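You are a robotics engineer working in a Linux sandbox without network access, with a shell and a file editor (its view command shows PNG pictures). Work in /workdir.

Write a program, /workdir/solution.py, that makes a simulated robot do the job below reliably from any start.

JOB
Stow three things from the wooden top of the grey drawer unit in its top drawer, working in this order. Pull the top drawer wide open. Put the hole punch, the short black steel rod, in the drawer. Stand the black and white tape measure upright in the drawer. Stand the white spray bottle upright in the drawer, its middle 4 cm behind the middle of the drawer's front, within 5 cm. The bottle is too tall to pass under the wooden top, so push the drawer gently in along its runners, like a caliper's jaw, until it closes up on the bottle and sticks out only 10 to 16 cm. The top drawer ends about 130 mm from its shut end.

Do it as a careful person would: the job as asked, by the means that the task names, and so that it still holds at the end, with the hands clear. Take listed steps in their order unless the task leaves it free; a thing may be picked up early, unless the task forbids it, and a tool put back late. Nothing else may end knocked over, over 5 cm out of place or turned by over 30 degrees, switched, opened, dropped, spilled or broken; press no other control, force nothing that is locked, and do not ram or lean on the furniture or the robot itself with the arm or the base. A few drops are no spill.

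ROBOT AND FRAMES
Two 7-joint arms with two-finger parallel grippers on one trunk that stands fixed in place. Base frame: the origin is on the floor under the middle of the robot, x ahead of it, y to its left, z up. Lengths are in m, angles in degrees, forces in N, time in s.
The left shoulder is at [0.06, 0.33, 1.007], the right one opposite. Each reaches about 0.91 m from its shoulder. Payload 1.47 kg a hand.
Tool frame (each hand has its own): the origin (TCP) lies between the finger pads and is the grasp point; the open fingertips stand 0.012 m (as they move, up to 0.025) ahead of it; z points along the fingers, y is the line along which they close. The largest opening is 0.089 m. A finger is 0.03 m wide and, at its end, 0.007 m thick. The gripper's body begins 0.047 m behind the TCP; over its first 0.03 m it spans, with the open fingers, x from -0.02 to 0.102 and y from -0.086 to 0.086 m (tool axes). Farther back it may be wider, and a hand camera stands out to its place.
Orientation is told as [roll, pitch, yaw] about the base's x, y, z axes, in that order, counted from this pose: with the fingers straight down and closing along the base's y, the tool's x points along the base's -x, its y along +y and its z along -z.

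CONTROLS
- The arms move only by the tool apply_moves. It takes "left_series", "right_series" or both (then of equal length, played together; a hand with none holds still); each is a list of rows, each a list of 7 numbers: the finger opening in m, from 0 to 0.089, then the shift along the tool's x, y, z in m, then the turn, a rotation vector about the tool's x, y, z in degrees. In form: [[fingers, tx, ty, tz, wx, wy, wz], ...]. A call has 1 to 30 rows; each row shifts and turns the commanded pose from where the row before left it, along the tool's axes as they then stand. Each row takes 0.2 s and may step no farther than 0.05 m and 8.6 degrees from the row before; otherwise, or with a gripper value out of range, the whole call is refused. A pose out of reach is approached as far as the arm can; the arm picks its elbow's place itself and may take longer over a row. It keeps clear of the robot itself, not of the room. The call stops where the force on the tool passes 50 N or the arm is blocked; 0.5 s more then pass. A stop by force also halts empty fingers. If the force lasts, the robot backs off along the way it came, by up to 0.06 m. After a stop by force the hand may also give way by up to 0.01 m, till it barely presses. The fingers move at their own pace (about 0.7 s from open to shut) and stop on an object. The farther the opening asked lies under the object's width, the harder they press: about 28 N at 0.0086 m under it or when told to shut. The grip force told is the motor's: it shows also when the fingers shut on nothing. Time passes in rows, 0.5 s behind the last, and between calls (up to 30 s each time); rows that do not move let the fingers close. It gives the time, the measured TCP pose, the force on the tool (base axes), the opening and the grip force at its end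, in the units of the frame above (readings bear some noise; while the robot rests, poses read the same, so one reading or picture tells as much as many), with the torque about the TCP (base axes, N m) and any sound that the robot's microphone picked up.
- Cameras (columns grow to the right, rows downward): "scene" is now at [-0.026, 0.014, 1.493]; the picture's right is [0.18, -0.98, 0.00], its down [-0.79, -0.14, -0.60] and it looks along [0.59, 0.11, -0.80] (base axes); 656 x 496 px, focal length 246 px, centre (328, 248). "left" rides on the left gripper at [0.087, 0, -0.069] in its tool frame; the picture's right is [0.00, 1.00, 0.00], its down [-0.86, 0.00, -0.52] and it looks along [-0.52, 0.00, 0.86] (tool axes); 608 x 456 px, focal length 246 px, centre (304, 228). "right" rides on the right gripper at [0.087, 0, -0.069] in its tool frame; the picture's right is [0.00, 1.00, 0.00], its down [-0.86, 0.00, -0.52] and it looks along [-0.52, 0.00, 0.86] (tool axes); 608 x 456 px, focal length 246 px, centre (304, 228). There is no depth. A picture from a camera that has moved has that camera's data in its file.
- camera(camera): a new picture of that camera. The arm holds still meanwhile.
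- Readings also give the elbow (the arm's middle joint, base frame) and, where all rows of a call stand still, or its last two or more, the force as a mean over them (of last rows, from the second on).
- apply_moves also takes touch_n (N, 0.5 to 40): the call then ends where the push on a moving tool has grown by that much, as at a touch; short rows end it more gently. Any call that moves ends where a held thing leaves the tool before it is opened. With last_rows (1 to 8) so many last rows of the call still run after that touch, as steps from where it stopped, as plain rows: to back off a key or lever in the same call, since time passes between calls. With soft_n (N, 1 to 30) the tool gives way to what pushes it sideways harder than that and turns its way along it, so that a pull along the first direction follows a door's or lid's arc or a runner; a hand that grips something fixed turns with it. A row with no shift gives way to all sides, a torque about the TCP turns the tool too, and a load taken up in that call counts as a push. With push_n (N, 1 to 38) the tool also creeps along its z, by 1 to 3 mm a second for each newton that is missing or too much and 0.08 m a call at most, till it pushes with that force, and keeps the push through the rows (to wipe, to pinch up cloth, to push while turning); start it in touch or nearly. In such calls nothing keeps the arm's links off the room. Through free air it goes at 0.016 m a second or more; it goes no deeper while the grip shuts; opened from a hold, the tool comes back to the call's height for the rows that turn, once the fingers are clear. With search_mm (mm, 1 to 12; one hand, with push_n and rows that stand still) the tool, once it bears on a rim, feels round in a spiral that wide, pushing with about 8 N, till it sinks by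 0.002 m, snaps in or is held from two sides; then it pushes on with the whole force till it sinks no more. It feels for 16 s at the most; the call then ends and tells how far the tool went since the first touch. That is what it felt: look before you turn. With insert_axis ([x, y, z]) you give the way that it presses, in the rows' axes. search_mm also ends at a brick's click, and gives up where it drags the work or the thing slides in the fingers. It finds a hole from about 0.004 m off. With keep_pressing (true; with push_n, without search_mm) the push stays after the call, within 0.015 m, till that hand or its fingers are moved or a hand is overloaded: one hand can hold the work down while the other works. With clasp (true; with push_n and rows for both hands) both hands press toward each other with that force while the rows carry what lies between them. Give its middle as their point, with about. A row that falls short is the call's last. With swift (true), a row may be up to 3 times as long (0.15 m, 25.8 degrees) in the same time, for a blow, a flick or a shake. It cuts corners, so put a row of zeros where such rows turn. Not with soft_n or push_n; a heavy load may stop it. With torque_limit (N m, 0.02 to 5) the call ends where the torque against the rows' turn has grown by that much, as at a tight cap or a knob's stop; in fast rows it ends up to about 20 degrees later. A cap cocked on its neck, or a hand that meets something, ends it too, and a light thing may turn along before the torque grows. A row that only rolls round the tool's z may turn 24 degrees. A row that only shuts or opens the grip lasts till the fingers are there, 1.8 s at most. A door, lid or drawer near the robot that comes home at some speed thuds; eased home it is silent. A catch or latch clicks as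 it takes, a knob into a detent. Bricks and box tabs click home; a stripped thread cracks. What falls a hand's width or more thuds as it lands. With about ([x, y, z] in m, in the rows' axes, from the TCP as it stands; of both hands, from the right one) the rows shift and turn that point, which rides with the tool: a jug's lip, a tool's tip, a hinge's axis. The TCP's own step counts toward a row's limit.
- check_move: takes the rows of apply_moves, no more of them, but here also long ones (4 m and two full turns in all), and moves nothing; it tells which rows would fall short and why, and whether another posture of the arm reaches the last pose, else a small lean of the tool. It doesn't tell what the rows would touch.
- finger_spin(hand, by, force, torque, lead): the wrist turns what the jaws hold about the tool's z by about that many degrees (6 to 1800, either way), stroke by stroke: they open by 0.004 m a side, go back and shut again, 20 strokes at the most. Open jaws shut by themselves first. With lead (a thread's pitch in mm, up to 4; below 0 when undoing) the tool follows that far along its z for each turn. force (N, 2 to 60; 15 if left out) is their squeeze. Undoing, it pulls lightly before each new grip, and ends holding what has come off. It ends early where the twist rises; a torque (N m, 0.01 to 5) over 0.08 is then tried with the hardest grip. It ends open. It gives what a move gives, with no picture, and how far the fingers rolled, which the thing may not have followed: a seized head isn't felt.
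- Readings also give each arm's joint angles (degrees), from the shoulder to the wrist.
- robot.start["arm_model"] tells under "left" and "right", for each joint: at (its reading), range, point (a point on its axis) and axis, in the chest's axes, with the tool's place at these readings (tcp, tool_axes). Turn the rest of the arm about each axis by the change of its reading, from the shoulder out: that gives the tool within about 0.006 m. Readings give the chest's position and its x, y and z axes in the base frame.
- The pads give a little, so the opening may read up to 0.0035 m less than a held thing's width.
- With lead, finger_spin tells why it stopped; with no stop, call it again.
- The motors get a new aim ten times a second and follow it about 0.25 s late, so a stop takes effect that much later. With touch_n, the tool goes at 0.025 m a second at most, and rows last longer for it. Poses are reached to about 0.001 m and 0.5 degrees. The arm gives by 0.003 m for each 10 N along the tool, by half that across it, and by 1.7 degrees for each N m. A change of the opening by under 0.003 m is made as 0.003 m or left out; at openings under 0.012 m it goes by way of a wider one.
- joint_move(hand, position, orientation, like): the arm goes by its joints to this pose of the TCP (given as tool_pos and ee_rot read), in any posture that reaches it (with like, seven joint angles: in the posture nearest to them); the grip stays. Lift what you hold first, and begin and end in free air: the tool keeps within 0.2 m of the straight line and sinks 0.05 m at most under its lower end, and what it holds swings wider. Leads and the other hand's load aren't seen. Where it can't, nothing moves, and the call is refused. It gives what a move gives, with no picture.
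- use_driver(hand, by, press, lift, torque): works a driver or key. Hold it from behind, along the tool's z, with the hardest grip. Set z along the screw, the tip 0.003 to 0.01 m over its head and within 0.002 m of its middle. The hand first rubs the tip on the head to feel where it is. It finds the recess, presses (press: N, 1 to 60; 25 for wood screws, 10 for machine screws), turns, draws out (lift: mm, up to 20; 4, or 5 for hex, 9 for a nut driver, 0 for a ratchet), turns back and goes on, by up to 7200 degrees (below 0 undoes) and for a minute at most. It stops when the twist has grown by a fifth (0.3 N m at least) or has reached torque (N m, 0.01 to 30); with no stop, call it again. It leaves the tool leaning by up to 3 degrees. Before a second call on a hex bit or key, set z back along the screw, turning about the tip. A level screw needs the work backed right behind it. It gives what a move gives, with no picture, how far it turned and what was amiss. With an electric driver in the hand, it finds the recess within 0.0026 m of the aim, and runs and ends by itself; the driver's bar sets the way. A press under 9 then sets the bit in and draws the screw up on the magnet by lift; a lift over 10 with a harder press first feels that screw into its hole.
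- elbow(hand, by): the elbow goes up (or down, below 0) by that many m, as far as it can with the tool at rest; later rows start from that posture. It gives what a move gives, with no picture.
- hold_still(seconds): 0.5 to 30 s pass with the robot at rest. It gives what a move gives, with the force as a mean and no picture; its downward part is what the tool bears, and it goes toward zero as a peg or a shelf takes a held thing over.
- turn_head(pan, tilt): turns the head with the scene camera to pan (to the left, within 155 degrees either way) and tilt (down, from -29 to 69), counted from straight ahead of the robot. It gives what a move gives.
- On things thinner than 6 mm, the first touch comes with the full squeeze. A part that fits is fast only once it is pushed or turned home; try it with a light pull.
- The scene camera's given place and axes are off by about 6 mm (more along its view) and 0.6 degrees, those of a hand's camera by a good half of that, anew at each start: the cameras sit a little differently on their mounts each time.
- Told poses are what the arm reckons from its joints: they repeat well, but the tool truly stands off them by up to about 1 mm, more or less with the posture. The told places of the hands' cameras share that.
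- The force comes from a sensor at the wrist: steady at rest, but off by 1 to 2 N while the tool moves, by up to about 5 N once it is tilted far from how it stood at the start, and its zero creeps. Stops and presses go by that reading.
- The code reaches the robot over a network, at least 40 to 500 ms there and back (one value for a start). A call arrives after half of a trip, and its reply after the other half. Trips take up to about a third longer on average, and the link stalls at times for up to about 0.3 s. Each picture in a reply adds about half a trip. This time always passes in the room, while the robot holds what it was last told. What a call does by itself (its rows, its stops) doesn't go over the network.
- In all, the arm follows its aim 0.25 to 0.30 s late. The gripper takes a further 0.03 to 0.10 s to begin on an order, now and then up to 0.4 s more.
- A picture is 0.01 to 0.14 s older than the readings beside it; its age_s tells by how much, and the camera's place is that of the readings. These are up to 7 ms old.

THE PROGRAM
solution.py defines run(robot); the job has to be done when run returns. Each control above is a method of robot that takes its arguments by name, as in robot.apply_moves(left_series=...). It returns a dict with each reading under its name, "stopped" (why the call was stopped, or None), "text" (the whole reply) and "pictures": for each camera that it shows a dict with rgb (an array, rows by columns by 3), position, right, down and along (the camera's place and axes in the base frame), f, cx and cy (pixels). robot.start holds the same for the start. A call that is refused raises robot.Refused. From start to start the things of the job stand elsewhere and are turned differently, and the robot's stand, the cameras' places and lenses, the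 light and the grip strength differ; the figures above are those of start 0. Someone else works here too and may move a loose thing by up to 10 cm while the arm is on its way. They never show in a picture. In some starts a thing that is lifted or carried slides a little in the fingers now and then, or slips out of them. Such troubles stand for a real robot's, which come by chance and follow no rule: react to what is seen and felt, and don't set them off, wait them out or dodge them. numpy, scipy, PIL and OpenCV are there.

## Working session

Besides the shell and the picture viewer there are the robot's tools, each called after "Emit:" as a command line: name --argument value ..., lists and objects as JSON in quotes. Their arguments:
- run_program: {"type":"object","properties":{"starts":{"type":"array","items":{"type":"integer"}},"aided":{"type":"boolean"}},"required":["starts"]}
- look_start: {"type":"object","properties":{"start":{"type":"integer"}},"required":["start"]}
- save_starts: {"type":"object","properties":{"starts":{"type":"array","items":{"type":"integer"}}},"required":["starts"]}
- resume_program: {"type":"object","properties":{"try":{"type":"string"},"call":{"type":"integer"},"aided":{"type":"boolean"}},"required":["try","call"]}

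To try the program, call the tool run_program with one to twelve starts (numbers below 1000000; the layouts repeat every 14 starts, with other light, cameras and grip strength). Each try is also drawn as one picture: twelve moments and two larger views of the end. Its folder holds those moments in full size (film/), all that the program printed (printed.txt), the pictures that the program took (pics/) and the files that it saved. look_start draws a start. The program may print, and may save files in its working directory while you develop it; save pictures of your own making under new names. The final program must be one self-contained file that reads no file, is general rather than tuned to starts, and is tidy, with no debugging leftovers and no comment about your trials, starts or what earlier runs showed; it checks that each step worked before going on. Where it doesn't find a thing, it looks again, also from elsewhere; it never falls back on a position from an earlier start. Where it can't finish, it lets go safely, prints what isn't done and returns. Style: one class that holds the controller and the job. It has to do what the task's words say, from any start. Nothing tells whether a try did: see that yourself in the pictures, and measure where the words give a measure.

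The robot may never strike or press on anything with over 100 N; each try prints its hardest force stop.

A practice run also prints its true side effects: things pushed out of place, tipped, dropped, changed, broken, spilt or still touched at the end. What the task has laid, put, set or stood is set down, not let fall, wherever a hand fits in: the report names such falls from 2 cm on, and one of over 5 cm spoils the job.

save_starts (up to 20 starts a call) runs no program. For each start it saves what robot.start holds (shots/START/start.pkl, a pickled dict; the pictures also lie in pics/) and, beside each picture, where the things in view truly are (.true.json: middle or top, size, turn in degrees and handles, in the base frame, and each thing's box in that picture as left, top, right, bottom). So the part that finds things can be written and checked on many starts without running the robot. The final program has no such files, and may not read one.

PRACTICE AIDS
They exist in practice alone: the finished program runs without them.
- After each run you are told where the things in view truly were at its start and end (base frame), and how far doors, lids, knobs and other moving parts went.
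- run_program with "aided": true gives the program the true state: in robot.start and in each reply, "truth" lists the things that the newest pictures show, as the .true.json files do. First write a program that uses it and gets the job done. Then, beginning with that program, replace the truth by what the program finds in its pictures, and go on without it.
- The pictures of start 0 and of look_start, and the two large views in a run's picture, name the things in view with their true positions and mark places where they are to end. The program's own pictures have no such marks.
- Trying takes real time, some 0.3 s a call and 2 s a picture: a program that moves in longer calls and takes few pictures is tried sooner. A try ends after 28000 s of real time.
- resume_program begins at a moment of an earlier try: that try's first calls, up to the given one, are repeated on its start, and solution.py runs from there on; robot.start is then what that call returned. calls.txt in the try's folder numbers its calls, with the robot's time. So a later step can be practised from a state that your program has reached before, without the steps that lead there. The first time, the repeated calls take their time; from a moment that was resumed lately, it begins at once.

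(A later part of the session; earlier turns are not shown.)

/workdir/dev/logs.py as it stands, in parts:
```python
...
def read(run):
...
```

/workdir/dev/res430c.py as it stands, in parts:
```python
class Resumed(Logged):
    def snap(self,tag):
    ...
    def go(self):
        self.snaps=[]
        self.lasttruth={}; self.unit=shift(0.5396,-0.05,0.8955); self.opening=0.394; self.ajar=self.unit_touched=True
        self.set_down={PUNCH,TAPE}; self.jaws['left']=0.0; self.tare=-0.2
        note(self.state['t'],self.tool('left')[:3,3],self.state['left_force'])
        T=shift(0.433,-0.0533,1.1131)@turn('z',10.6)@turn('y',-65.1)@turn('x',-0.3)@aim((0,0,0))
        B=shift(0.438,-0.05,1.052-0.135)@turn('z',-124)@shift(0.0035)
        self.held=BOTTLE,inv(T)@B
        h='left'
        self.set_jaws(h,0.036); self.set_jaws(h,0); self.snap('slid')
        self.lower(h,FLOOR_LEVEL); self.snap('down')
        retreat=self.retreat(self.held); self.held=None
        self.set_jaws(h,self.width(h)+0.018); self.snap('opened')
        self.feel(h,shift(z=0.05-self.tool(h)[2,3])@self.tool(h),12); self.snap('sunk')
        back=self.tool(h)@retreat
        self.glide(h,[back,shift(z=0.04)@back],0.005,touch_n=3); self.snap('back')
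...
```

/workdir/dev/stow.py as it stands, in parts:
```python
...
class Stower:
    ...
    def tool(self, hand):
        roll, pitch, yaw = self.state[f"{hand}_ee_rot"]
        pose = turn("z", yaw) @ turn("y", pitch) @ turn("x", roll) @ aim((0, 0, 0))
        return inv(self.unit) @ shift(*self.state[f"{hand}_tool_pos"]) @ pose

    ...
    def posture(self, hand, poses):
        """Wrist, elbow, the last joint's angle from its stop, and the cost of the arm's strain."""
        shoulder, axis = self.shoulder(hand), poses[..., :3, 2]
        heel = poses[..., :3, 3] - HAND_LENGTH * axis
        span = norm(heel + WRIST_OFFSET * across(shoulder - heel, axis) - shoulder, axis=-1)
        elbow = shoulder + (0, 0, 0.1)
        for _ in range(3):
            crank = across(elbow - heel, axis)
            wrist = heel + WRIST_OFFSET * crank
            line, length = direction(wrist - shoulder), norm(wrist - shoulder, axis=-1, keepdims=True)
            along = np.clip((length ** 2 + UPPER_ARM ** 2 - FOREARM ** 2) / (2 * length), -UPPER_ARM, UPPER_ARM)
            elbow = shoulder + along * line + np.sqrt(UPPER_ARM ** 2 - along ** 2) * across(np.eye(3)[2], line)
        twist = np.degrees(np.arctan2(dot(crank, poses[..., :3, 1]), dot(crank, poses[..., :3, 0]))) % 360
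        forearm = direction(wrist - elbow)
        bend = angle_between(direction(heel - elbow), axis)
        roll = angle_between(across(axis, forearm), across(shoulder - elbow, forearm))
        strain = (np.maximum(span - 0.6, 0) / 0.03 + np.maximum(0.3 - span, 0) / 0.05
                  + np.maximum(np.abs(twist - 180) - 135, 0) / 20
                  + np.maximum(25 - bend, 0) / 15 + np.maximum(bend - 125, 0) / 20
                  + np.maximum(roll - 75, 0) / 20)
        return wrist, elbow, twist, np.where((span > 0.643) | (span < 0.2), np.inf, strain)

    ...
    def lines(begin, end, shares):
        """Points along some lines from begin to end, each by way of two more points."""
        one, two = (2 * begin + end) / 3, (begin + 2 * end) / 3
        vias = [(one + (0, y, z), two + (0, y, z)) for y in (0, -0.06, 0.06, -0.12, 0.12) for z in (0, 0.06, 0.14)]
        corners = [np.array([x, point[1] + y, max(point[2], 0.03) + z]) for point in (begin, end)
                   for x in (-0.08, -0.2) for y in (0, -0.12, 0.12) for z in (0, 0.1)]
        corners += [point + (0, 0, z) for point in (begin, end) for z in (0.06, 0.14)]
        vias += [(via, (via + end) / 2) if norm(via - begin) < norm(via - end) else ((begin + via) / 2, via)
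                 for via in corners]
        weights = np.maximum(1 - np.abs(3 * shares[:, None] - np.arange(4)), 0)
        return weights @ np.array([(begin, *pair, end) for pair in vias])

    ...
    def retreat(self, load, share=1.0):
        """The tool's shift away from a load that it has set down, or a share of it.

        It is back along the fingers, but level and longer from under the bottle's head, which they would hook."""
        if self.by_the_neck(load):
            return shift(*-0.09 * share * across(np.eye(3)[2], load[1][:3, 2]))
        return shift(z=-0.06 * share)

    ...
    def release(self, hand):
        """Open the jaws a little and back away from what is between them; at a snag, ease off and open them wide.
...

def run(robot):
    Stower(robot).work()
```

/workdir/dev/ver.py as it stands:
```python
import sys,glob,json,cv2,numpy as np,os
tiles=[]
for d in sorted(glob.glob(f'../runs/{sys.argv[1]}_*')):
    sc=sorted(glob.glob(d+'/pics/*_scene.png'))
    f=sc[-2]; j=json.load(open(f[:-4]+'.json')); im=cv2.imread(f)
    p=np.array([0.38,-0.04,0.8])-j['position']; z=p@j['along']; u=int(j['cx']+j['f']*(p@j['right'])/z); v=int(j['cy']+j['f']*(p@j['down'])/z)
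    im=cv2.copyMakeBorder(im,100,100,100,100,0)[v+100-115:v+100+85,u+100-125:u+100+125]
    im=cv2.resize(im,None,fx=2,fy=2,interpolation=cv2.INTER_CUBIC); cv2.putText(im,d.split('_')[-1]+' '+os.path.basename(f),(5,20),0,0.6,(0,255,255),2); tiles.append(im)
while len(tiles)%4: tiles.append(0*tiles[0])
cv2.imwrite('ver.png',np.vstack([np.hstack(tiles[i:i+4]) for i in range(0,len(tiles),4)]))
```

View /workdir/runs/063_start430/steps.png

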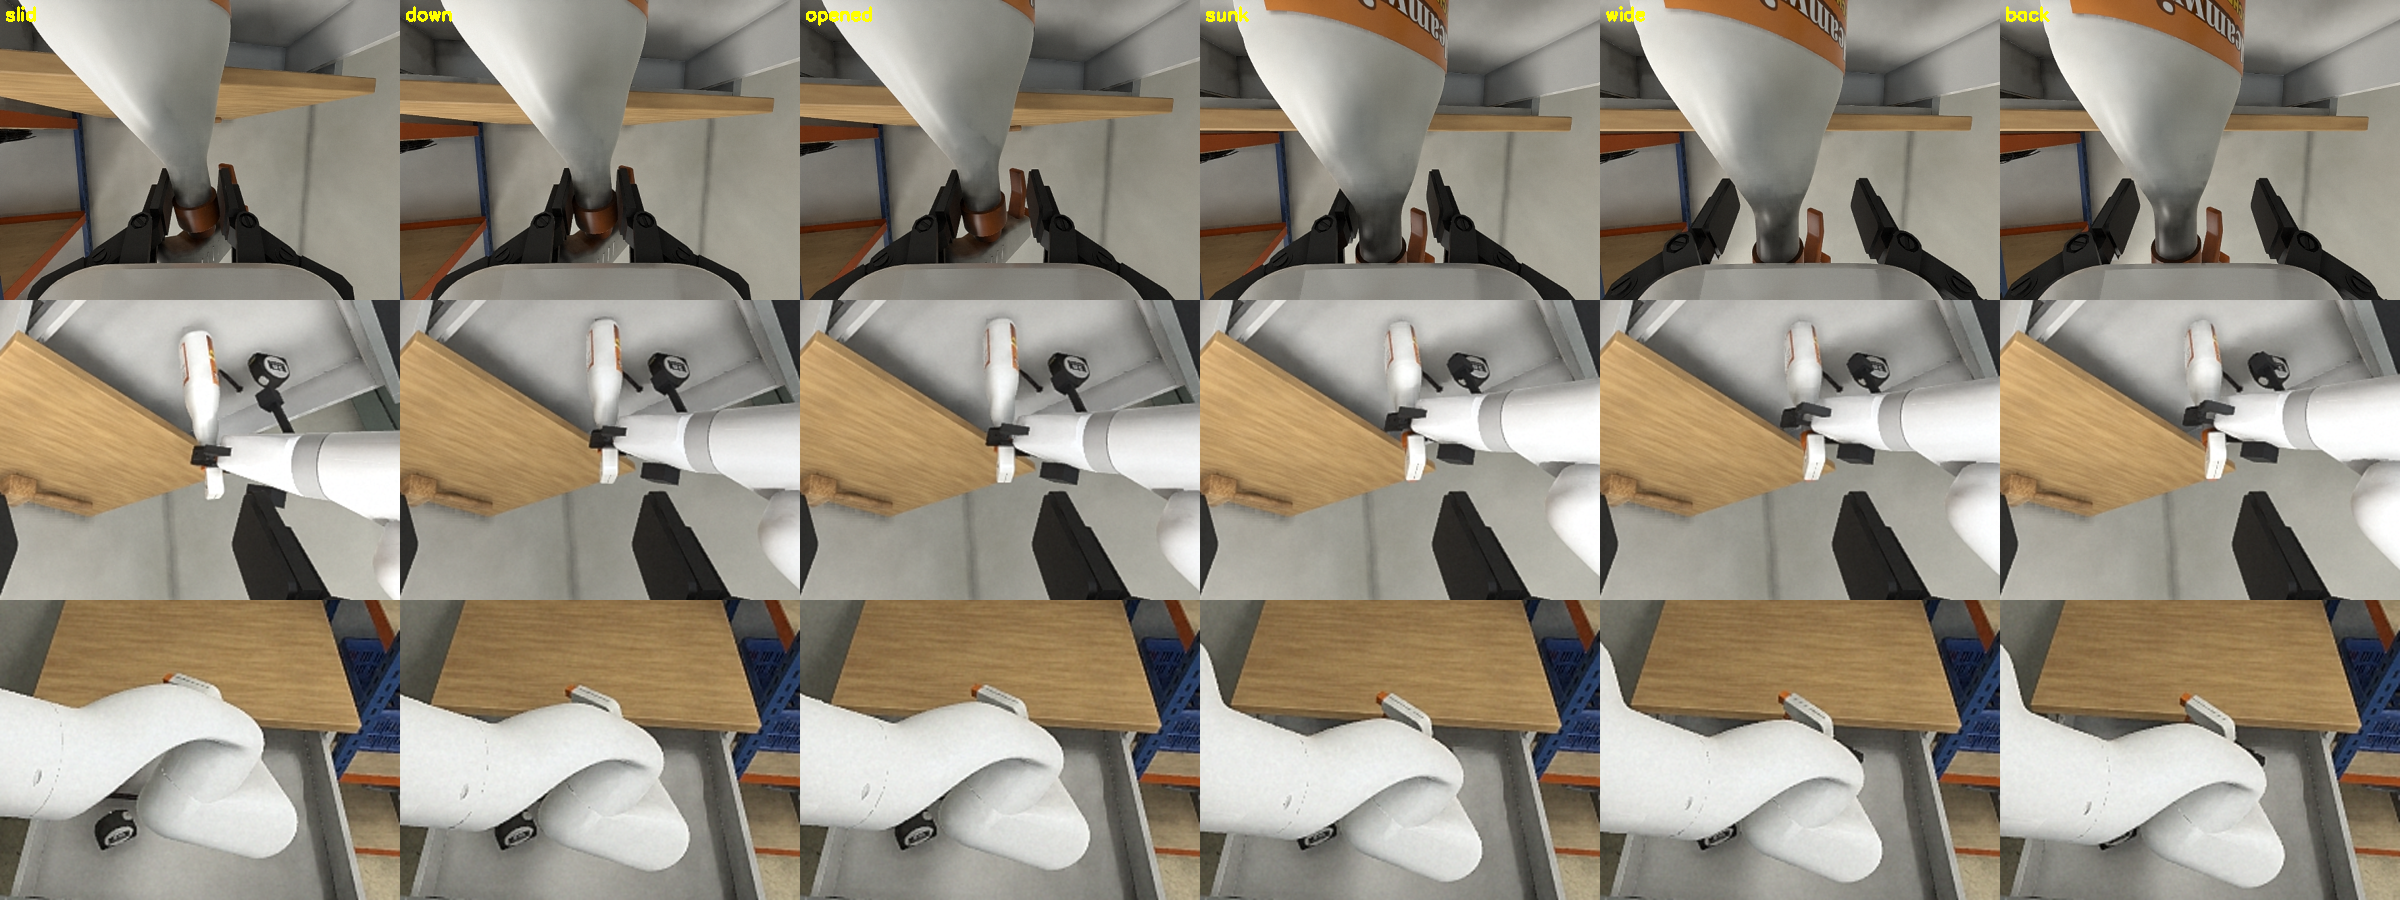

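```bash
cd /workdir/dev; python - <<'E'
r=open('res430c.py').read()
i=r.index("        retreat=self.retreat(self.held)"); j=r.index("def run(robot)")
r=r[:i]+"        self.release(h); self.snap('released')\n"+r[j:]
open('res430e.py','w').write(r)
E
cat stow.py aid.py res430e.py > ../solution.py
```

```text
(no output)
```

Emit:
resume_program --try "051_start430" --call 157 --aided true

```text
start 430: the program ran to its end; ended at 318 s after 24 calls; force stops 0; side effects: none; picture: runs/064_start430/film.png
truly, at the start (base frame, m): top drawer middle [0.775, -0.05, 0.779], slid to 0.0 (shut 0.0, open 0.475); hole punch middle [0.648, -0.053, 0.901], turned 180.0 degrees; tape measure middle [0.754, -0.073, 0.928], turned -89.0 degrees; spray bottle middle [0.709, 0.07, 1.03], turned -108.0 degrees; spray bottle trigger middle [0.72, 0.105, 1.12], turned to -0.0 degrees (shut 0.0, open 20.0)
truly, at the end (base frame, m): top drawer middle [0.381, -0.05, 0.779], slid to 0.3942 (shut 0.0, open 0.475); hole punch middle [0.431, 0.073, 0.766], turned 177.0 degrees; tape measure middle [0.348, 0.077, 0.794], turned -60.0 degrees; spray bottle middle [0.389, -0.087, 0.895], turned -174.0 degrees; spray bottle trigger middle [0.425, -0.084, 0.986], turned to -0.0 degrees (shut 0.0, open 20.0)
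truly, parts that move: top drawer slides from 0 (shut) to 475 (open) mm: 0 at the start, 0 to 394.2 on the way, 394.2 at the end; spray bottle trigger turns from 0 (shut) to 20 (open) degrees: -0 at the start, -0 to -0 on the way, -0 at the end
```

```bash
cd /workdir; cat runs/064_start430/log.txt
```

```text
283.9 [-0.1063 -0.0039  0.1131] [-1.7, -2.1, -7.3]
  285.2 l n2  [-0.1058, -0.0032, 0.1113] F [-1.3, -2.2, -7.8] M [0.33, -0.23, 0.19] w 0.0364 q [77, 4, -12, 123, -76, 64, -58] st 0.0 
  286.6 l n2  [-0.106, -0.0032, 0.1113] F [-1.6, -2.1, -1.7] M [0.32, -0.24, 0.17] w 0.0364 q [77, 3, -12, 124, -77, 64, -57] st 0.0 
SNAP slid [([0.432, -0.065, 0.931], -124.0, 15)]
  290.4 l n3  [-0.1058, -0.0038, 0.1327] F [-1.4, -2.1, -7.7] M [0.32, -0.23, 0.16] w 0.0364 q [77, 2, -11, 122, -75, 64, -61] st 0.0 
  291.5 l n1  [-0.1064, -0.0038, 0.1155] F [-1.6, -2.2, -7.8] M [0.31, -0.23, 0.15] w 0.0364 q [77, 3, -11, 123, -76, 64, -58] st 0.0 
  294.1 l n14 {'touch_n': 2.5} [-0.1066, -0.0039, 0.0813] F [-1.2, -2.3, -4.3] M [0.22, -0.24, 0.16] w 0.036 q [83, 7, -18, 125, -77, 61, -53] st 0.0 stopped in row 9 (left hand): TOUCH
SNAP down [([0.431, -0.066, 0.901], -124.0, 15)]
  297.2 l n2  [-0.106, -0.0033, 0.0805] F [-1.8, -2.5, -4.3] M [0.29, -0.18, 0.2] w 0.0536 q [83, 7, -17, 125, -77, 61, -53] st 0.0 
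  299.2 l n6 {'touch_n': 12} [-0.1066, -0.0044, 0.0556] F [-1.7, -3.6, 2.4] M [-0.01, -0.3, 0.14] w 0.054 q [76, 9, -10, 125, -79, 61, -49] st 0.0 
MOVED 299.2 spray bottle (0.432, -0.068, 0.901, -123.0, 14) -> (0.419, -0.072, 0.9, -128.0, 10)
  300.9 l n2  [-0.1063, -0.0035, 0.054] F [-1.6, -2.1, -3.2] M [0.27, -0.3, 0.17] w 0.088 q [76, 10, -10, 125, -80, 61, -50] st 0.1 
MOVED 300.9 spray bottle (0.419, -0.072, 0.9, -128.0, 10) -> (0.42, -0.079, 0.899, -148.0, 7)
  302.7 l n28 {'touch_n': 3} [-0.1176, -0.006, 0.0544] F [-2.3, -2.4, -1.3] M [0.2, -0.24, 0.14] w 0.088 q [76, 9, -9, 126, -79, 63, -49] st 0.0 stopped in row 4 (left hand): TOUCH
MOVED 302.7 spray bottle (0.42, -0.079, 0.899, -148.0, 7) -> (0.414, -0.081, 0.898, -145.0, 5)
  304.7 l n4 {'touch_n': 3.0} [-0.1184, -0.006, 0.0417] F [-2.6, -2.5, 1.0] M [0.08, -0.16, 0.11] w 0.088 q [76, 10, -9, 126, -80, 62, -47] st 0.1 stopped in row 4 (left hand): TOUCH
MOVED 304.7 spray bottle (0.414, -0.081, 0.898, -145.0, 5) -> (0.407, -0.084, 0.896, -143.0, 2)
  306.0 l n2  [-0.1184, -0.0061, 0.0417] F [-2.6, -2.5, 0.7] M [0.11, -0.18, 0.13] w 0.088 q [76, 10, -9, 126, -80, 62, -47] st 0.1 
  307.6 l n27 {'touch_n': 3} [-0.1273, -0.0073, 0.04] F [-2.1, -2.1, -1.3] M [0.2, -0.28, 0.14] w 0.088 q [77, 10, -8, 126, -79, 63, -47] st 0.0 stopped in row 4 (left hand): TOUCH
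MOVED 307.6 spray bottle (0.407, -0.084, 0.896, -143.0, 2) -> (0.401, -0.083, 0.895, -142.0, 0)
  309.0 l n4 {'touch_n': 3.0} [-0.1275, -0.0075, 0.0397] F [-1.6, -2.4, -0.3] M [0.16, -0.19, 0.16] w 0.088 q [77, 10, -8, 126, -79, 63, -47] st 0.0 stopped in row 3 (left hand): TOUCH
  310.3 l n2  [-0.1275, -0.0075, 0.0397] F [-1.8, -1.9, -0.5] M [0.16, -0.21, 0.14] w 0.088 q [77, 10, -8, 126, -79, 63, -47] st 0.0 
  316.7 l n28 {'touch_n': 3} [-0.2163, -0.0232, 0.08] F [-1.4, -2.0, 0.1] M [0.13, -0.18, 0.14] w 0.088 q [82, 4, 0, 127, -69, 75, -49] st 0.0 
MOVED 316.7 spray bottle (0.401, -0.083, 0.895, -142.0, 0) -> (0.389, -0.087, 0.895, -174.0, 0)
SNAP released [([0.389, -0.087, 0.895], -174.0, 0)]
```

View /workdir/runs/064_start430/film.png

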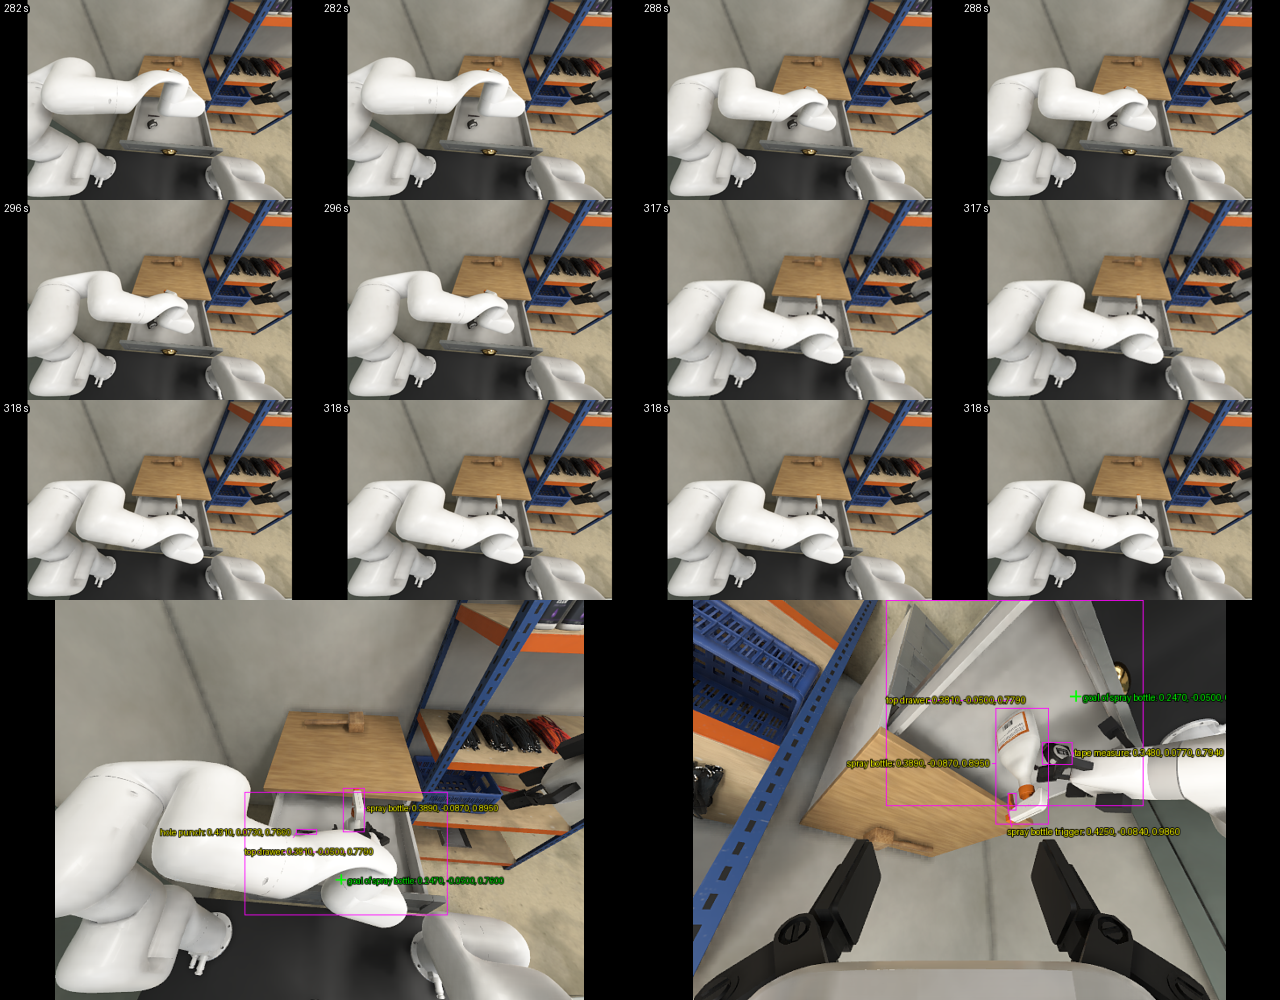

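```bash
cd /workdir/dev; python - <<'E'
s=open('stow.py').read()
a="""        for _ in range(3):
            back = self.tool(hand) @ retreat"""
assert s.count(a)==1
s=s.replace(a,a.replace('range(3)','range(4)'))
open('stow.py','w').write(s)
E
cp stow.py stow_v14.py; cp stow.py ../solution.py; python -m py_compile ../solution.py && md5sum stow.py ../solution.py; awk 'length>120' stow.py
```

```text
165c0a87758e7c5bae80278a6694cb08  stow.py
165c0a87758e7c5bae80278a6694cb08  ../solution.py
```

Emit:
run_program --starts '[442,443,444,445,446,447,448,449,450,451,452,453]' --aided false

```text
start 442: the program ran to its end; ended at 400 s after 179 calls; force stops 0; side effects: none; picture: runs/065_start442/film.png
truly, at the start (base frame, m): top drawer middle [0.775, -0.1, 0.779], slid to 0.0 (shut 0.0, open 0.475); hole punch middle [0.648, -0.103, 0.901], turned 180.0 degrees; tape measure middle [0.68, -0.246, 0.928], turned 107.0 degrees; spray bottle middle [0.737, -0.039, 1.03], turned 97.0 degrees; spray bottle trigger middle [0.741, -0.075, 1.12], turned to -0.0 degrees (shut 0.0, open 20.0)
truly, at the end (base frame, m): top drawer middle [0.651, -0.1, 0.779], slid to 0.1244 (shut 0.0, open 0.475); spray bottle middle [0.513, -0.099, 0.895], turned -90.0 degrees; spray bottle trigger middle [0.512, -0.062, 0.986], turned to -0.0 degrees (shut 0.0, open 20.0)
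truly, parts that move: top drawer slides from 0 (shut) to 475 (open) mm: 0 at the start, 0 to 393.9 on the way, 124.4 at the end; spray bottle trigger turns from 0 (shut) to 20 (open) degrees: -0 at the start, -0 to -0 on the way, -0 at the end; second drawer slides from 0 (shut) to 475 (open) mm: 0 at the start, 0 to 0 on the way, 0 at the end; third drawer slides from 0 (shut) to 475 (open) mm: 0 at the start, 0 to 0 on the way, 0 at the end
The job is done.

start 443: the program ran to its end; ended at 355 s after 179 calls; force stops 0; side effects: none; picture: runs/065_start443/film.png
truly, at the start (base frame, m): top drawer middle [0.775, 0.0, 0.779], slid to 0.0 (shut 0.0, open 0.475); hole punch middle [0.648, -0.003, 0.901], turned 180.0 degrees; tape measure middle [0.69, -0.151, 0.928], turned 123.0 degrees; spray bottle middle [0.742, 0.247, 1.03], turned 42.0 degrees
truly, at the end (base frame, m): top drawer middle [0.651, 0.0, 0.779], slid to 0.1244 (shut 0.0, open 0.475); spray bottle middle [0.513, 0.008, 0.895], turned -90.0 degrees
truly, parts that move: top drawer slides from 0 (shut) to 475 (open) mm: 0 at the start, 0 to 394.3 on the way, 124.4 at the end; second drawer slides from 0 (shut) to 475 (open) mm: 0 at the start, 0 to 0 on the way, 0 at the end; third drawer slides from 0 (shut) to 475 (open) mm: 0 at the start, 0 to 0 on the way, 0 at the end; spray bottle trigger turns from 0 (shut) to 20 (open) degrees: -0 at the start, -0 to -0 on the way, -0 at the end
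The job is done.

start 444: the program ran to its end; ended at 340 s after 206 calls; force stops 0; side effects: none; picture: runs/065_start444/film.png
truly, at the start (base frame, m): top drawer middle [0.775, -0.05, 0.779], slid to 0.0 (shut 0.0, open 0.475); hole punch middle [0.648, -0.053, 0.901], turned 180.0 degrees; tape measure middle [0.754, -0.073, 0.928], turned -89.0 degrees; spray bottle middle [0.709, 0.07, 1.03], turned -108.0 degrees
truly, at the end (base frame, m): top drawer middle [0.65, -0.05, 0.779], slid to 0.1248 (shut 0.0, open 0.475); tape measure middle [0.619, 0.078, 0.794], turned -60.0 degrees; spray bottle middle [0.513, -0.048, 0.895], turned -90.0 degrees
truly, parts that move: top drawer slides from 0 (shut) to 475 (open) mm: 0 at the start, 0 to 394.1 on the way, 124.8 at the end; spray bottle trigger turns from 0 (shut) to 20 (open) degrees: -0 at the start, -0 to -0 on the way, -0 at the end; second drawer slides from 0 (shut) to 475 (open) mm: 0 at the start, 0 to 0 on the way, 0 at the end; third drawer slides from 0 (shut) to 475 (open) mm: 0 at the start, 0 to 0 on the way, 0 at the end
The job is done.

start 445: the program ran to its end; ended at 341 s after 215 calls; force stops 0; side effects: none; picture: runs/065_start445/film.png
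truly, at the start (base frame, m): top drawer middle [0.725, -0.05, 0.779], slid to 0.0 (shut 0.0, open 0.475); hole punch middle [0.598, -0.053, 0.901], turned 180.0 degrees; tape measure middle [0.803, 0.131, 0.928], turned 70.0 degrees; spray bottle middle [0.601, 0.061, 1.03], turned 12.0 degrees; spray bottle trigger middle [0.565, 0.054, 1.12], turned to -0.0 degrees (shut 0.0, open 20.0)
truly, at the end (base frame, m): top drawer middle [0.598, -0.05, 0.779], slid to 0.1266 (shut 0.0, open 0.475); spray bottle middle [0.463, -0.052, 0.895], turned 90.0 degrees; spray bottle trigger middle [0.462, -0.088, 0.986], turned to -0.0 degrees (shut 0.0, open 20.0)
truly, parts that move: top drawer slides from 0 (shut) to 475 (open) mm: 0 at the start, 0 to 344.8 on the way, 126.6 at the end; spray bottle trigger turns from 0 (shut) to 20 (open) degrees: -0 at the start, -0 to -0 on the way, -0 at the end; second drawer slides from 0 (shut) to 475 (open) mm: 0 at the start, 0 to 0 on the way, 0 at the end; third drawer slides from 0 (shut) to 475 (open) mm: 0 at the start, 0 to 0 on the way, 0 at the end
The job is done.

start 446: the program ran to its end; ended at 303 s after 182 calls; force stops 0; side effects: none; picture: runs/065_start446/film.png
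truly, at the start (base frame, m): top drawer middle [0.725, -0.05, 0.779], slid to 0.0 (shut 0.0, open 0.475); hole punch middle [0.598, -0.053, 0.901], turned 180.0 degrees; tape measure middle [0.518, -0.085, 0.928], turned 6.0 degrees; spray bottle middle [0.61, 0.097, 1.03], turned 89.0 degrees; spray bottle trigger middle [0.609, 0.061, 1.12], turned to -0.0 degrees (shut 0.0, open 20.0)
truly, at the end (base frame, m): top drawer middle [0.6, -0.05, 0.779], slid to 0.1251 (shut 0.0, open 0.475); spray bottle middle [0.463, -0.05, 0.895], turned 90.0 degrees; spray bottle trigger middle [0.462, -0.087, 0.986], turned to -0.0 degrees (shut 0.0, open 20.0)
truly, parts that move: top drawer slides from 0 (shut) to 475 (open) mm: 0 at the start, 0 to 345.9 on the way, 125.1 at the end; spray bottle trigger turns from 0 (shut) to 20 (open) degrees: -0 at the start, -0 to -0 on the way, -0 at the end; second drawer slides from 0 (shut) to 475 (open) mm: 0 at the start, 0 to 0 on the way, 0 at the end; third drawer slides from 0 (shut) to 475 (open) mm: 0 at the start, 0 to 0 on the way, 0 at the end
The job is done.

start 447: the program ran to its end; ended at 341 s after 176 calls; force stops 0; side effects: none; picture: runs/065_start447/film.png
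truly, at the start (base frame, m): top drawer middle [0.775, -0.05, 0.779], slid to 0.0 (shut 0.0, open 0.475); hole punch middle [0.648, -0.053, 0.901], turned 180.0 degrees; tape measure middle [0.727, -0.139, 0.928], turned -97.0 degrees; spray bottle middle [0.681, 0.1, 1.03], turned -146.0 degrees; spray bottle trigger middle [0.711, 0.121, 1.12], turned to -0.0 degrees (shut 0.0, open 20.0)
truly, at the end (base frame, m): top drawer middle [0.648, -0.05, 0.779], slid to 0.1276 (shut 0.0, open 0.475); spray bottle middle [0.513, -0.046, 0.895], turned -90.0 degrees
truly, parts that move: top drawer slides from 0 (shut) to 475 (open) mm: 0 at the start, 0 to 394.3 on the way, 127.6 at the end; spray bottle trigger turns from 0 (shut) to 20 (open) degrees: -0 at the start, -0 to -0 on the way, -0 at the end; second drawer slides from 0 (shut) to 475 (open) mm: 0 at the start, 0 to 0 on the way, 0 at the end; third drawer slides from 0 (shut) to 475 (open) mm: 0 at the start, 0 to 0 on the way, 0 at the end
The job is done.

start 448: the program ran to its end; ended at 385 s after 200 calls; force stops 0; side effects: none; picture: runs/065_start448/film.png
truly, at the start (base frame, m): top drawer middle [0.775, -0.05, 0.779], slid to 0.0 (shut 0.0, open 0.475); hole punch middle [0.648, -0.053, 0.901], turned 180.0 degrees; tape measure middle [0.794, -0.032, 0.928], turned 16.0 degrees; spray bottle middle [0.674, 0.178, 1.03], turned 98.0 degrees; spray bottle trigger middle [0.68, 0.142, 1.12], turned to -0.0 degrees (shut 0.0, open 20.0)
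truly, at the end (base frame, m): top drawer middle [0.649, -0.05, 0.779], slid to 0.1261 (shut 0.0, open 0.475); spray bottle middle [0.513, -0.05, 0.895], turned 90.0 degrees; spray bottle trigger middle [0.513, -0.087, 0.986], turned to -0.0 degrees (shut 0.0, open 20.0)
truly, parts that move: top drawer slides from 0 (shut) to 475 (open) mm: 0 at the start, 0 to 395.6 on the way, 126.1 at the end; spray bottle trigger turns from 0 (shut) to 20 (open) degrees: -0 at the start, -0 to -0 on the way, -0 at the end; second drawer slides from 0 (shut) to 475 (open) mm: 0 at the start, 0 to 0 on the way, 0 at the end; third drawer slides from 0 (shut) to 475 (open) mm: 0 at the start, 0 to 0 on the way, 0 at the end
Trouble: the hole punch slipped from the jaws.
The job is done.

start 449: the program ran to its end; ended at 331 s after 169 calls; force stops 0; side effects: none; picture: runs/065_start449/film.png
truly, at the start (base frame, m): top drawer middle [0.725, -0.05, 0.779], slid to 0.0 (shut 0.0, open 0.475); hole punch middle [0.598, -0.053, 0.901], turned 180.0 degrees; tape measure middle [0.806, -0.082, 0.928], turned -74.0 degrees; spray bottle middle [0.656, 0.121, 1.03], turned -46.0 degrees; spray bottle trigger middle [0.631, 0.147, 1.12], turned to -0.0 degrees (shut 0.0, open 20.0)
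truly, at the end (base frame, m): top drawer middle [0.598, -0.05, 0.779], slid to 0.1267 (shut 0.0, open 0.475); tape measure middle [0.6, -0.183, 0.794], turned -151.0 degrees; spray bottle middle [0.463, -0.051, 0.895], turned -90.0 degrees
truly, parts that move: top drawer slides from 0 (shut) to 475 (open) mm: 0 at the start, 0 to 344.7 on the way, 126.7 at the end; spray bottle trigger turns from 0 (shut) to 20 (open) degrees: -0 at the start, -0 to -0 on the way, -0 at the end; second drawer slides from 0 (shut) to 475 (open) mm: 0 at the start, 0 to 0 on the way, 0 at the end; third drawer slides from 0 (shut) to 475 (open) mm: 0 at the start, 0 to 0 on the way, 0 at the end
The job is done.

start 450: the program ran to its end; ended at 295 s after 171 calls; force stops 0; side effects: none; picture: runs/065_start450/film.png
truly, at the start (base frame, m): top drawer middle [0.775, 0.0, 0.779], slid to 0.0 (shut 0.0, open 0.475); hole punch middle [0.648, -0.003, 0.901], turned 180.0 degrees; tape measure middle [0.792, -0.072, 0.928], turned 158.0 degrees; spray bottle middle [0.716, 0.136, 1.03], turned -93.0 degrees; spray bottle trigger middle [0.718, 0.173, 1.12], turned to -0.0 degrees (shut 0.0, open 20.0)
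truly, at the end (base frame, m): top drawer middle [0.651, 0.0, 0.779], slid to 0.124 (shut 0.0, open 0.475); spray bottle middle [0.513, -0.002, 0.895], turned -90.0 degrees
truly, parts that move: top drawer slides from 0 (shut) to 475 (open) mm: 0 at the start, 0 to 394 on the way, 124 at the end; spray bottle trigger turns from 0 (shut) to 20 (open) degrees: -0 at the start, -0 to -0 on the way, -0 at the end; second drawer slides from 0 (shut) to 475 (open) mm: 0 at the start, 0 to 0 on the way, 0 at the end; third drawer slides from 0 (shut) to 475 (open) mm: 0 at the start, 0 to 0 on the way, 0 at the end
The job is done.

start 451: the program ran to its end; ended at 316 s after 170 calls; force stops 0; side effects: none; picture: runs/065_start451/film.png
truly, at the start (base frame, m): top drawer middle [0.725, -0.05, 0.779], slid to 0.0 (shut 0.0, open 0.475); hole punch middle [0.598, -0.053, 0.901], turned 180.0 degrees; tape measure middle [0.819, -0.09, 0.928], turned 170.0 degrees; spray bottle middle [0.638, 0.154, 1.03], turned -84.0 degrees; spray bottle trigger middle [0.634, 0.191, 1.12], turned to -0.0 degrees (shut 0.0, open 20.0)
truly, at the end (base frame, m): top drawer middle [0.601, -0.05, 0.779], slid to 0.1237 (shut 0.0, open 0.475); tape measure middle [0.603, 0.076, 0.794], turned 150.0 degrees; spray bottle middle [0.463, -0.052, 0.895], turned -90.0 degrees
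truly, parts that move: top drawer slides from 0 (shut) to 475 (open) mm: 0 at the start, 0 to 344.7 on the way, 123.7 at the end; spray bottle trigger turns from 0 (shut) to 20 (open) degrees: -0 at the start, -0 to -0 on the way, -0 at the end; second drawer slides from 0 (shut) to 475 (open) mm: 0 at the start, 0 to 0 on the way, 0 at the end; third drawer slides from 0 (shut) to 475 (open) mm: 0 at the start, 0 to 0 on the way, 0 at the end
Trouble: the right hand did not arrive: stopped in row 14 (right hand): the held thing left the tool.
The job is done.

start 452: the program ran to its end; ended at 347 s after 176 calls; force stops 0; side effects: none; picture: runs/065_start452/film.png
truly, at the start (base frame, m): top drawer middle [0.775, 0.0, 0.779], slid to 0.0 (shut 0.0, open 0.475); hole punch middle [0.648, -0.003, 0.901], turned 180.0 degrees; tape measure middle [0.838, 0.003, 0.928], turned -134.0 degrees; spray bottle middle [0.66, 0.21, 1.03], turned 38.0 degrees; spray bottle trigger middle [0.631, 0.188, 1.12], turned to -0.0 degrees (shut 0.0, open 20.0)
truly, at the end (base frame, m): top drawer middle [0.65, 0.0, 0.779], slid to 0.1253 (shut 0.0, open 0.475); spray bottle middle [0.513, 0.006, 0.895], turned -90.0 degrees
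truly, parts that move: top drawer slides from 0 (shut) to 475 (open) mm: 0 at the start, 0 to 393.9 on the way, 125.3 at the end; spray bottle trigger turns from 0 (shut) to 20 (open) degrees: -0 at the start, -0 to -0 on the way, -0 at the end; second drawer slides from 0 (shut) to 475 (open) mm: 0 at the start, 0 to 0 on the way, 0 at the end; third drawer slides from 0 (shut) to 475 (open) mm: 0 at the start, 0 to 0 on the way, 0 at the end
The job is done.

start 453: the program ran to its end; ended at 401 s after 173 calls; force stops 0; side effects: none; picture: runs/065_start453/film.png
truly, at the start (base frame, m): top drawer middle [0.725, -0.05, 0.779], slid to 0.0 (shut 0.0, open 0.475); hole punch middle [0.598, -0.053, 0.901], turned 180.0 degrees; tape measure middle [0.739, -0.131, 0.928], turned 1.0 degrees; spray bottle middle [0.634, 0.177, 1.03], turned 66.0 degrees; spray bottle trigger middle [0.619, 0.144, 1.12], turned to -0.0 degrees (shut 0.0, open 20.0)
truly, at the end (base frame, m): top drawer middle [0.601, -0.05, 0.779], slid to 0.1244 (shut 0.0, open 0.475); spray bottle middle [0.463, -0.052, 0.895], turned -90.0 degrees
truly, parts that move: top drawer slides from 0 (shut) to 475 (open) mm: 0 at the start, 0 to 345.4 on the way, 124.4 at the end; spray bottle trigger turns from 0 (shut) to 20 (open) degrees: -0 at the start, -0 to -0 on the way, -0 at the end; second drawer slides from 0 (shut) to 475 (open) mm: 0 at the start, 0 to 0 on the way, 0 at the end; third drawer slides from 0 (shut) to 475 (open) mm: 0 at the start, 0 to 0 on the way, 0 at the end
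The job is done.
```

```bash
cd /workdir/dev; python ver.py 065; ls ../runs/065_start448/pics | head -80
```

```text
000_left.json
000_left.png
000_right.json
000_right.png
000_scene.json
000_scene.png
001_left.json
001_left.png
002_right.json
002_right.png
003_scene.json
003_scene.png
020_left.json
020_left.png
021_right.json
021_right.png
022_scene.json
022_scene.png
023_left.json
023_left.png
024_right.json
024_right.png
025_scene.json
025_scene.png
062_left.json
062_left.png
063_right.json
063_right.png
064_scene.json
064_scene.png
070_right.json
070_right.png
073_right.json
073_right.png
078_right.json
078_right.png
092_left.json
092_left.png
093_right.json
093_right.png
094_scene.json
094_scene.png
101_left.json
101_left.png
104_left.json
104_left.png
108_left.json
108_left.png
123_left.json
123_left.png
124_right.json
124_right.png
125_scene.json
125_scene.png
132_right.json
132_right.png
134_right.json
134_right.png
137_right.json
137_right.png
156_left.json
156_left.png
157_right.json
157_right.png
158_scene.json
158_scene.png
166_left.json
166_left.png
178_left.json
178_left.png
179_right.json
179_right.png
180_scene.json
180_scene.png
182_left.json
182_left.png
183_right.json
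183_right.png
184_scene.json
184_scene.png
```

View /workdir/dev/ver.png

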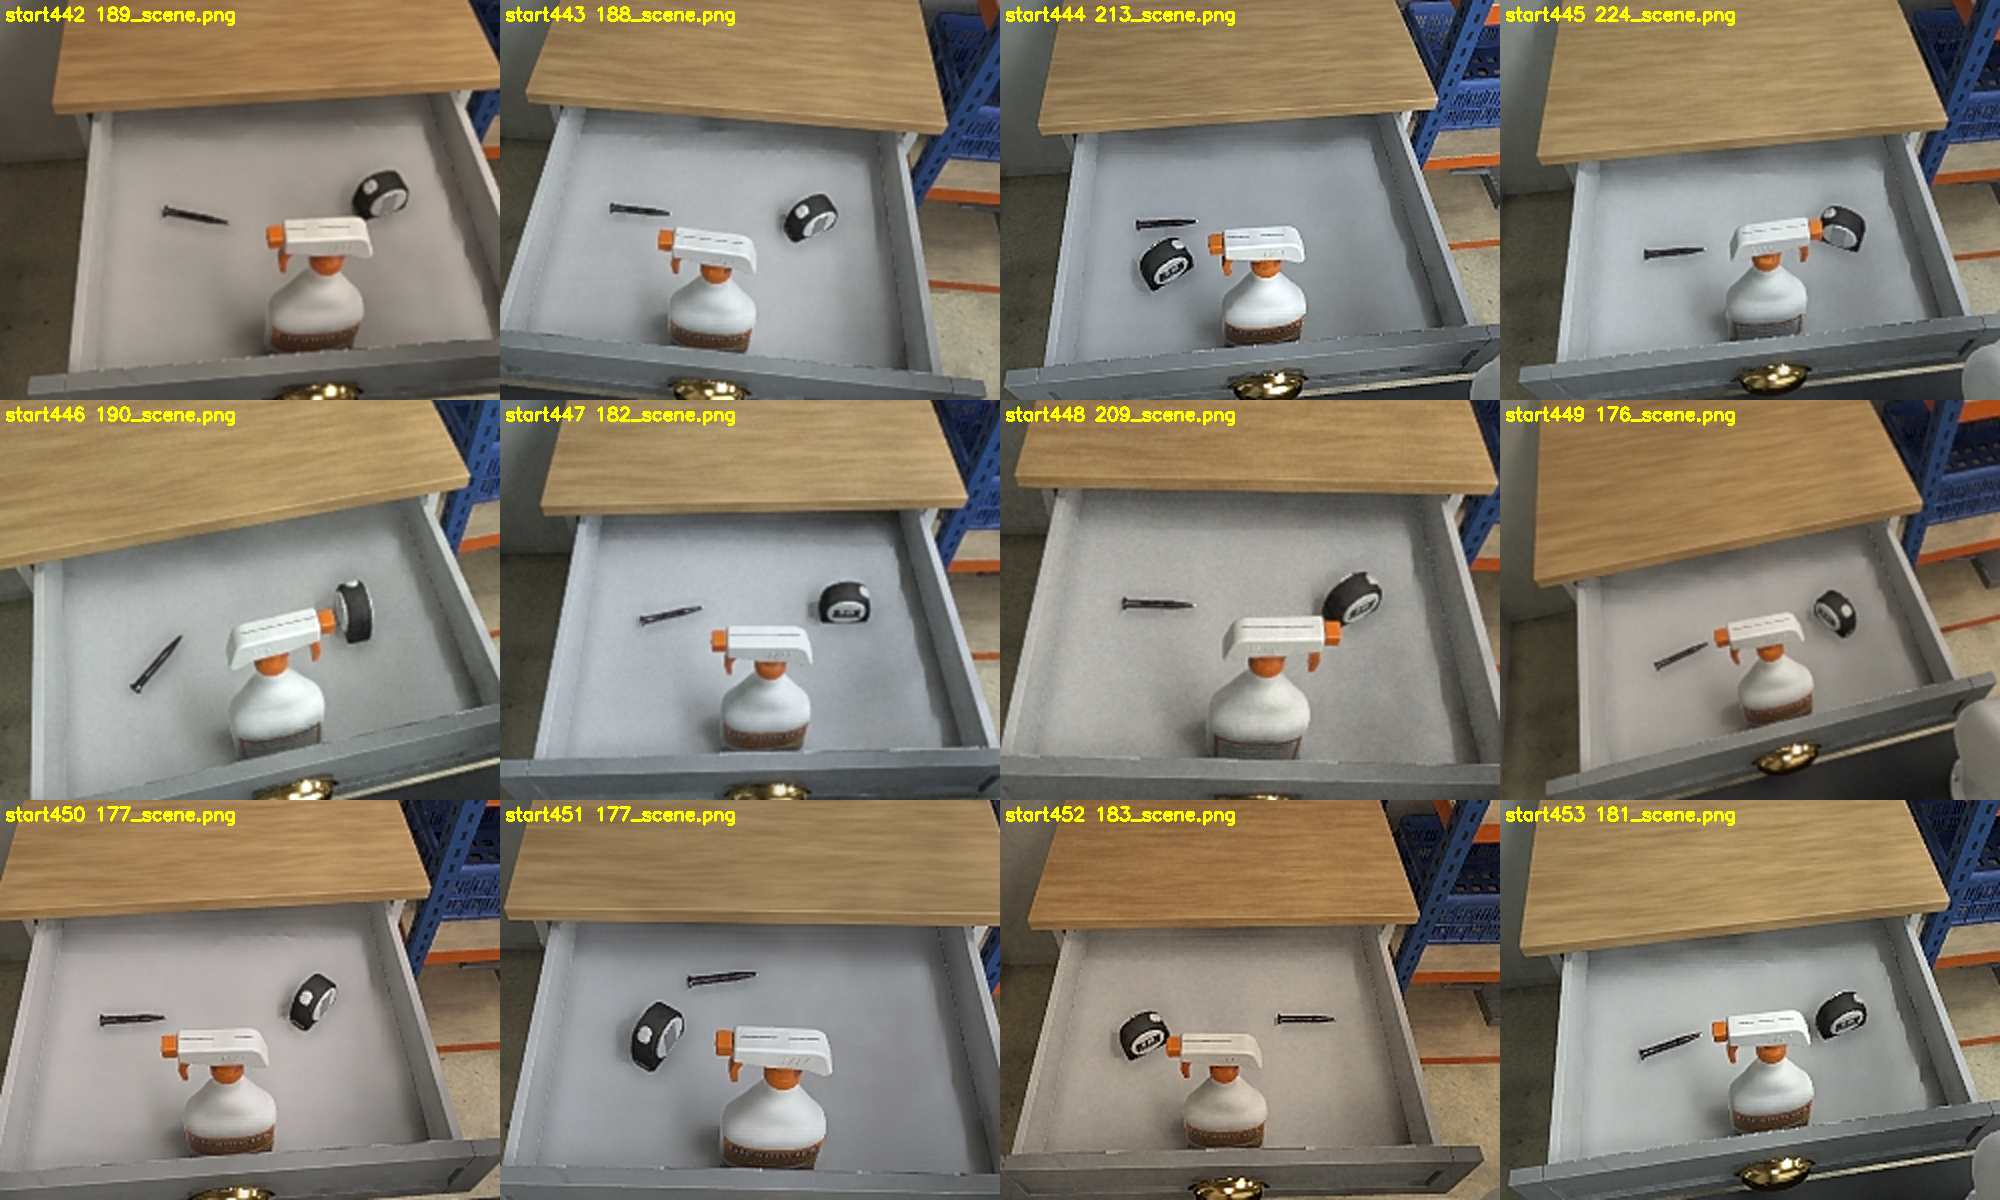

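```bash
cd /workdir/runs; ls 065_start451/pics | grep png | tr '\n' ' '; echo; sed -n 50,100p 065_start451/calls.txt | cut -c1-170; cd ../dev; python - <<'E'
import cv2,glob,numpy as np,os
rows=[]
for d in ('065_start448','065_start451'):
    fs=sorted(glob.glob(f'../runs/{d}/pics/*_scene.png'))[3:7]
    t=[]
    for f in fs:
        im=cv2.imread(f)[100:420,160:560]; im=cv2.resize(im,None,fx=1.25,fy=1.25,interpolation=cv2.INTER_CUBIC)
        cv2.putText(im,d[-3:]+' '+os.path.basename(f),(5,20),0,0.6,(0,255,255),2); t.append(im)
    rows.append(np.hstack(t))
cv2.imwrite('slips.png',np.vstack(rows))
E
```

```text
000_left.png 000_right.png 000_scene.png 001_left.png 002_right.png 003_scene.png 019_left.png 020_right.png 021_scene.png 022_left.png 023_right.png 024_scene.png 063_left.png 064_right.png 065_scene.png 072_right.png 074_right.png 079_right.png 091_left.png 092_right.png 093_scene.png 094_left.png 095_right.png 096_scene.png 102_right.png 104_right.png 108_right.png 123_left.png 124_right.png 125_scene.png 131_left.png 143_left.png 144_right.png 145_scene.png 147_left.png 148_right.png 149_scene.png 152_left.png 153_right.png 154_scene.png 157_left.png 158_right.png 159_scene.png 175_left.png 176_right.png 177_scene.png 198_left.png 199_right.png 200_scene.png 
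50 92.1 s camera
51 92.4 s camera
52 97.1 s check_move
53 97.4 s check_move
54 100.8 s apply_moves
55 103.5 s apply_moves
56 103.7 s camera
57 106.0 s apply_moves
58 106.3 s camera
59 107.7 s apply_moves
60 111.0 s apply_moves
61 111.9 s apply_moves
62 112.1 s camera
63 113.9 s apply_moves
64 115.4 s apply_moves
65 115.8 s check_move
66 119.3 s apply_moves
67 120.6 s apply_moves
68 125.7 s apply_moves
69 126.1 s check_move
70 129.5 s apply_moves
71 131.4 s apply_moves
72 131.6 s camera
73 131.9 s camera
74 132.3 s camera
75 135.8 s camera
76 136.1 s camera
77 136.5 s camera
78 139.9 s check_move
79 140.3 s check_move
80 144.2 s apply_moves
81 147.5 s apply_moves
82 147.8 s camera
83 150.1 s apply_moves
84 150.4 s camera
85 151.7 s apply_moves
86 154.6 s apply_moves
87 154.9 s camera
88 156.6 s apply_moves
89 158.2 s apply_moves
90 158.6 s check_move
91 164.1 s apply_moves
92 166.1 s apply_moves
93 169.6 s apply_moves
94 171.0 s apply_moves
95 176.2 s apply_moves
96 176.6 s check_move
97 179.7 s apply_moves
98 182.8 s apply_moves
99 184.4 s joint_move
100 184.7 s camera
```

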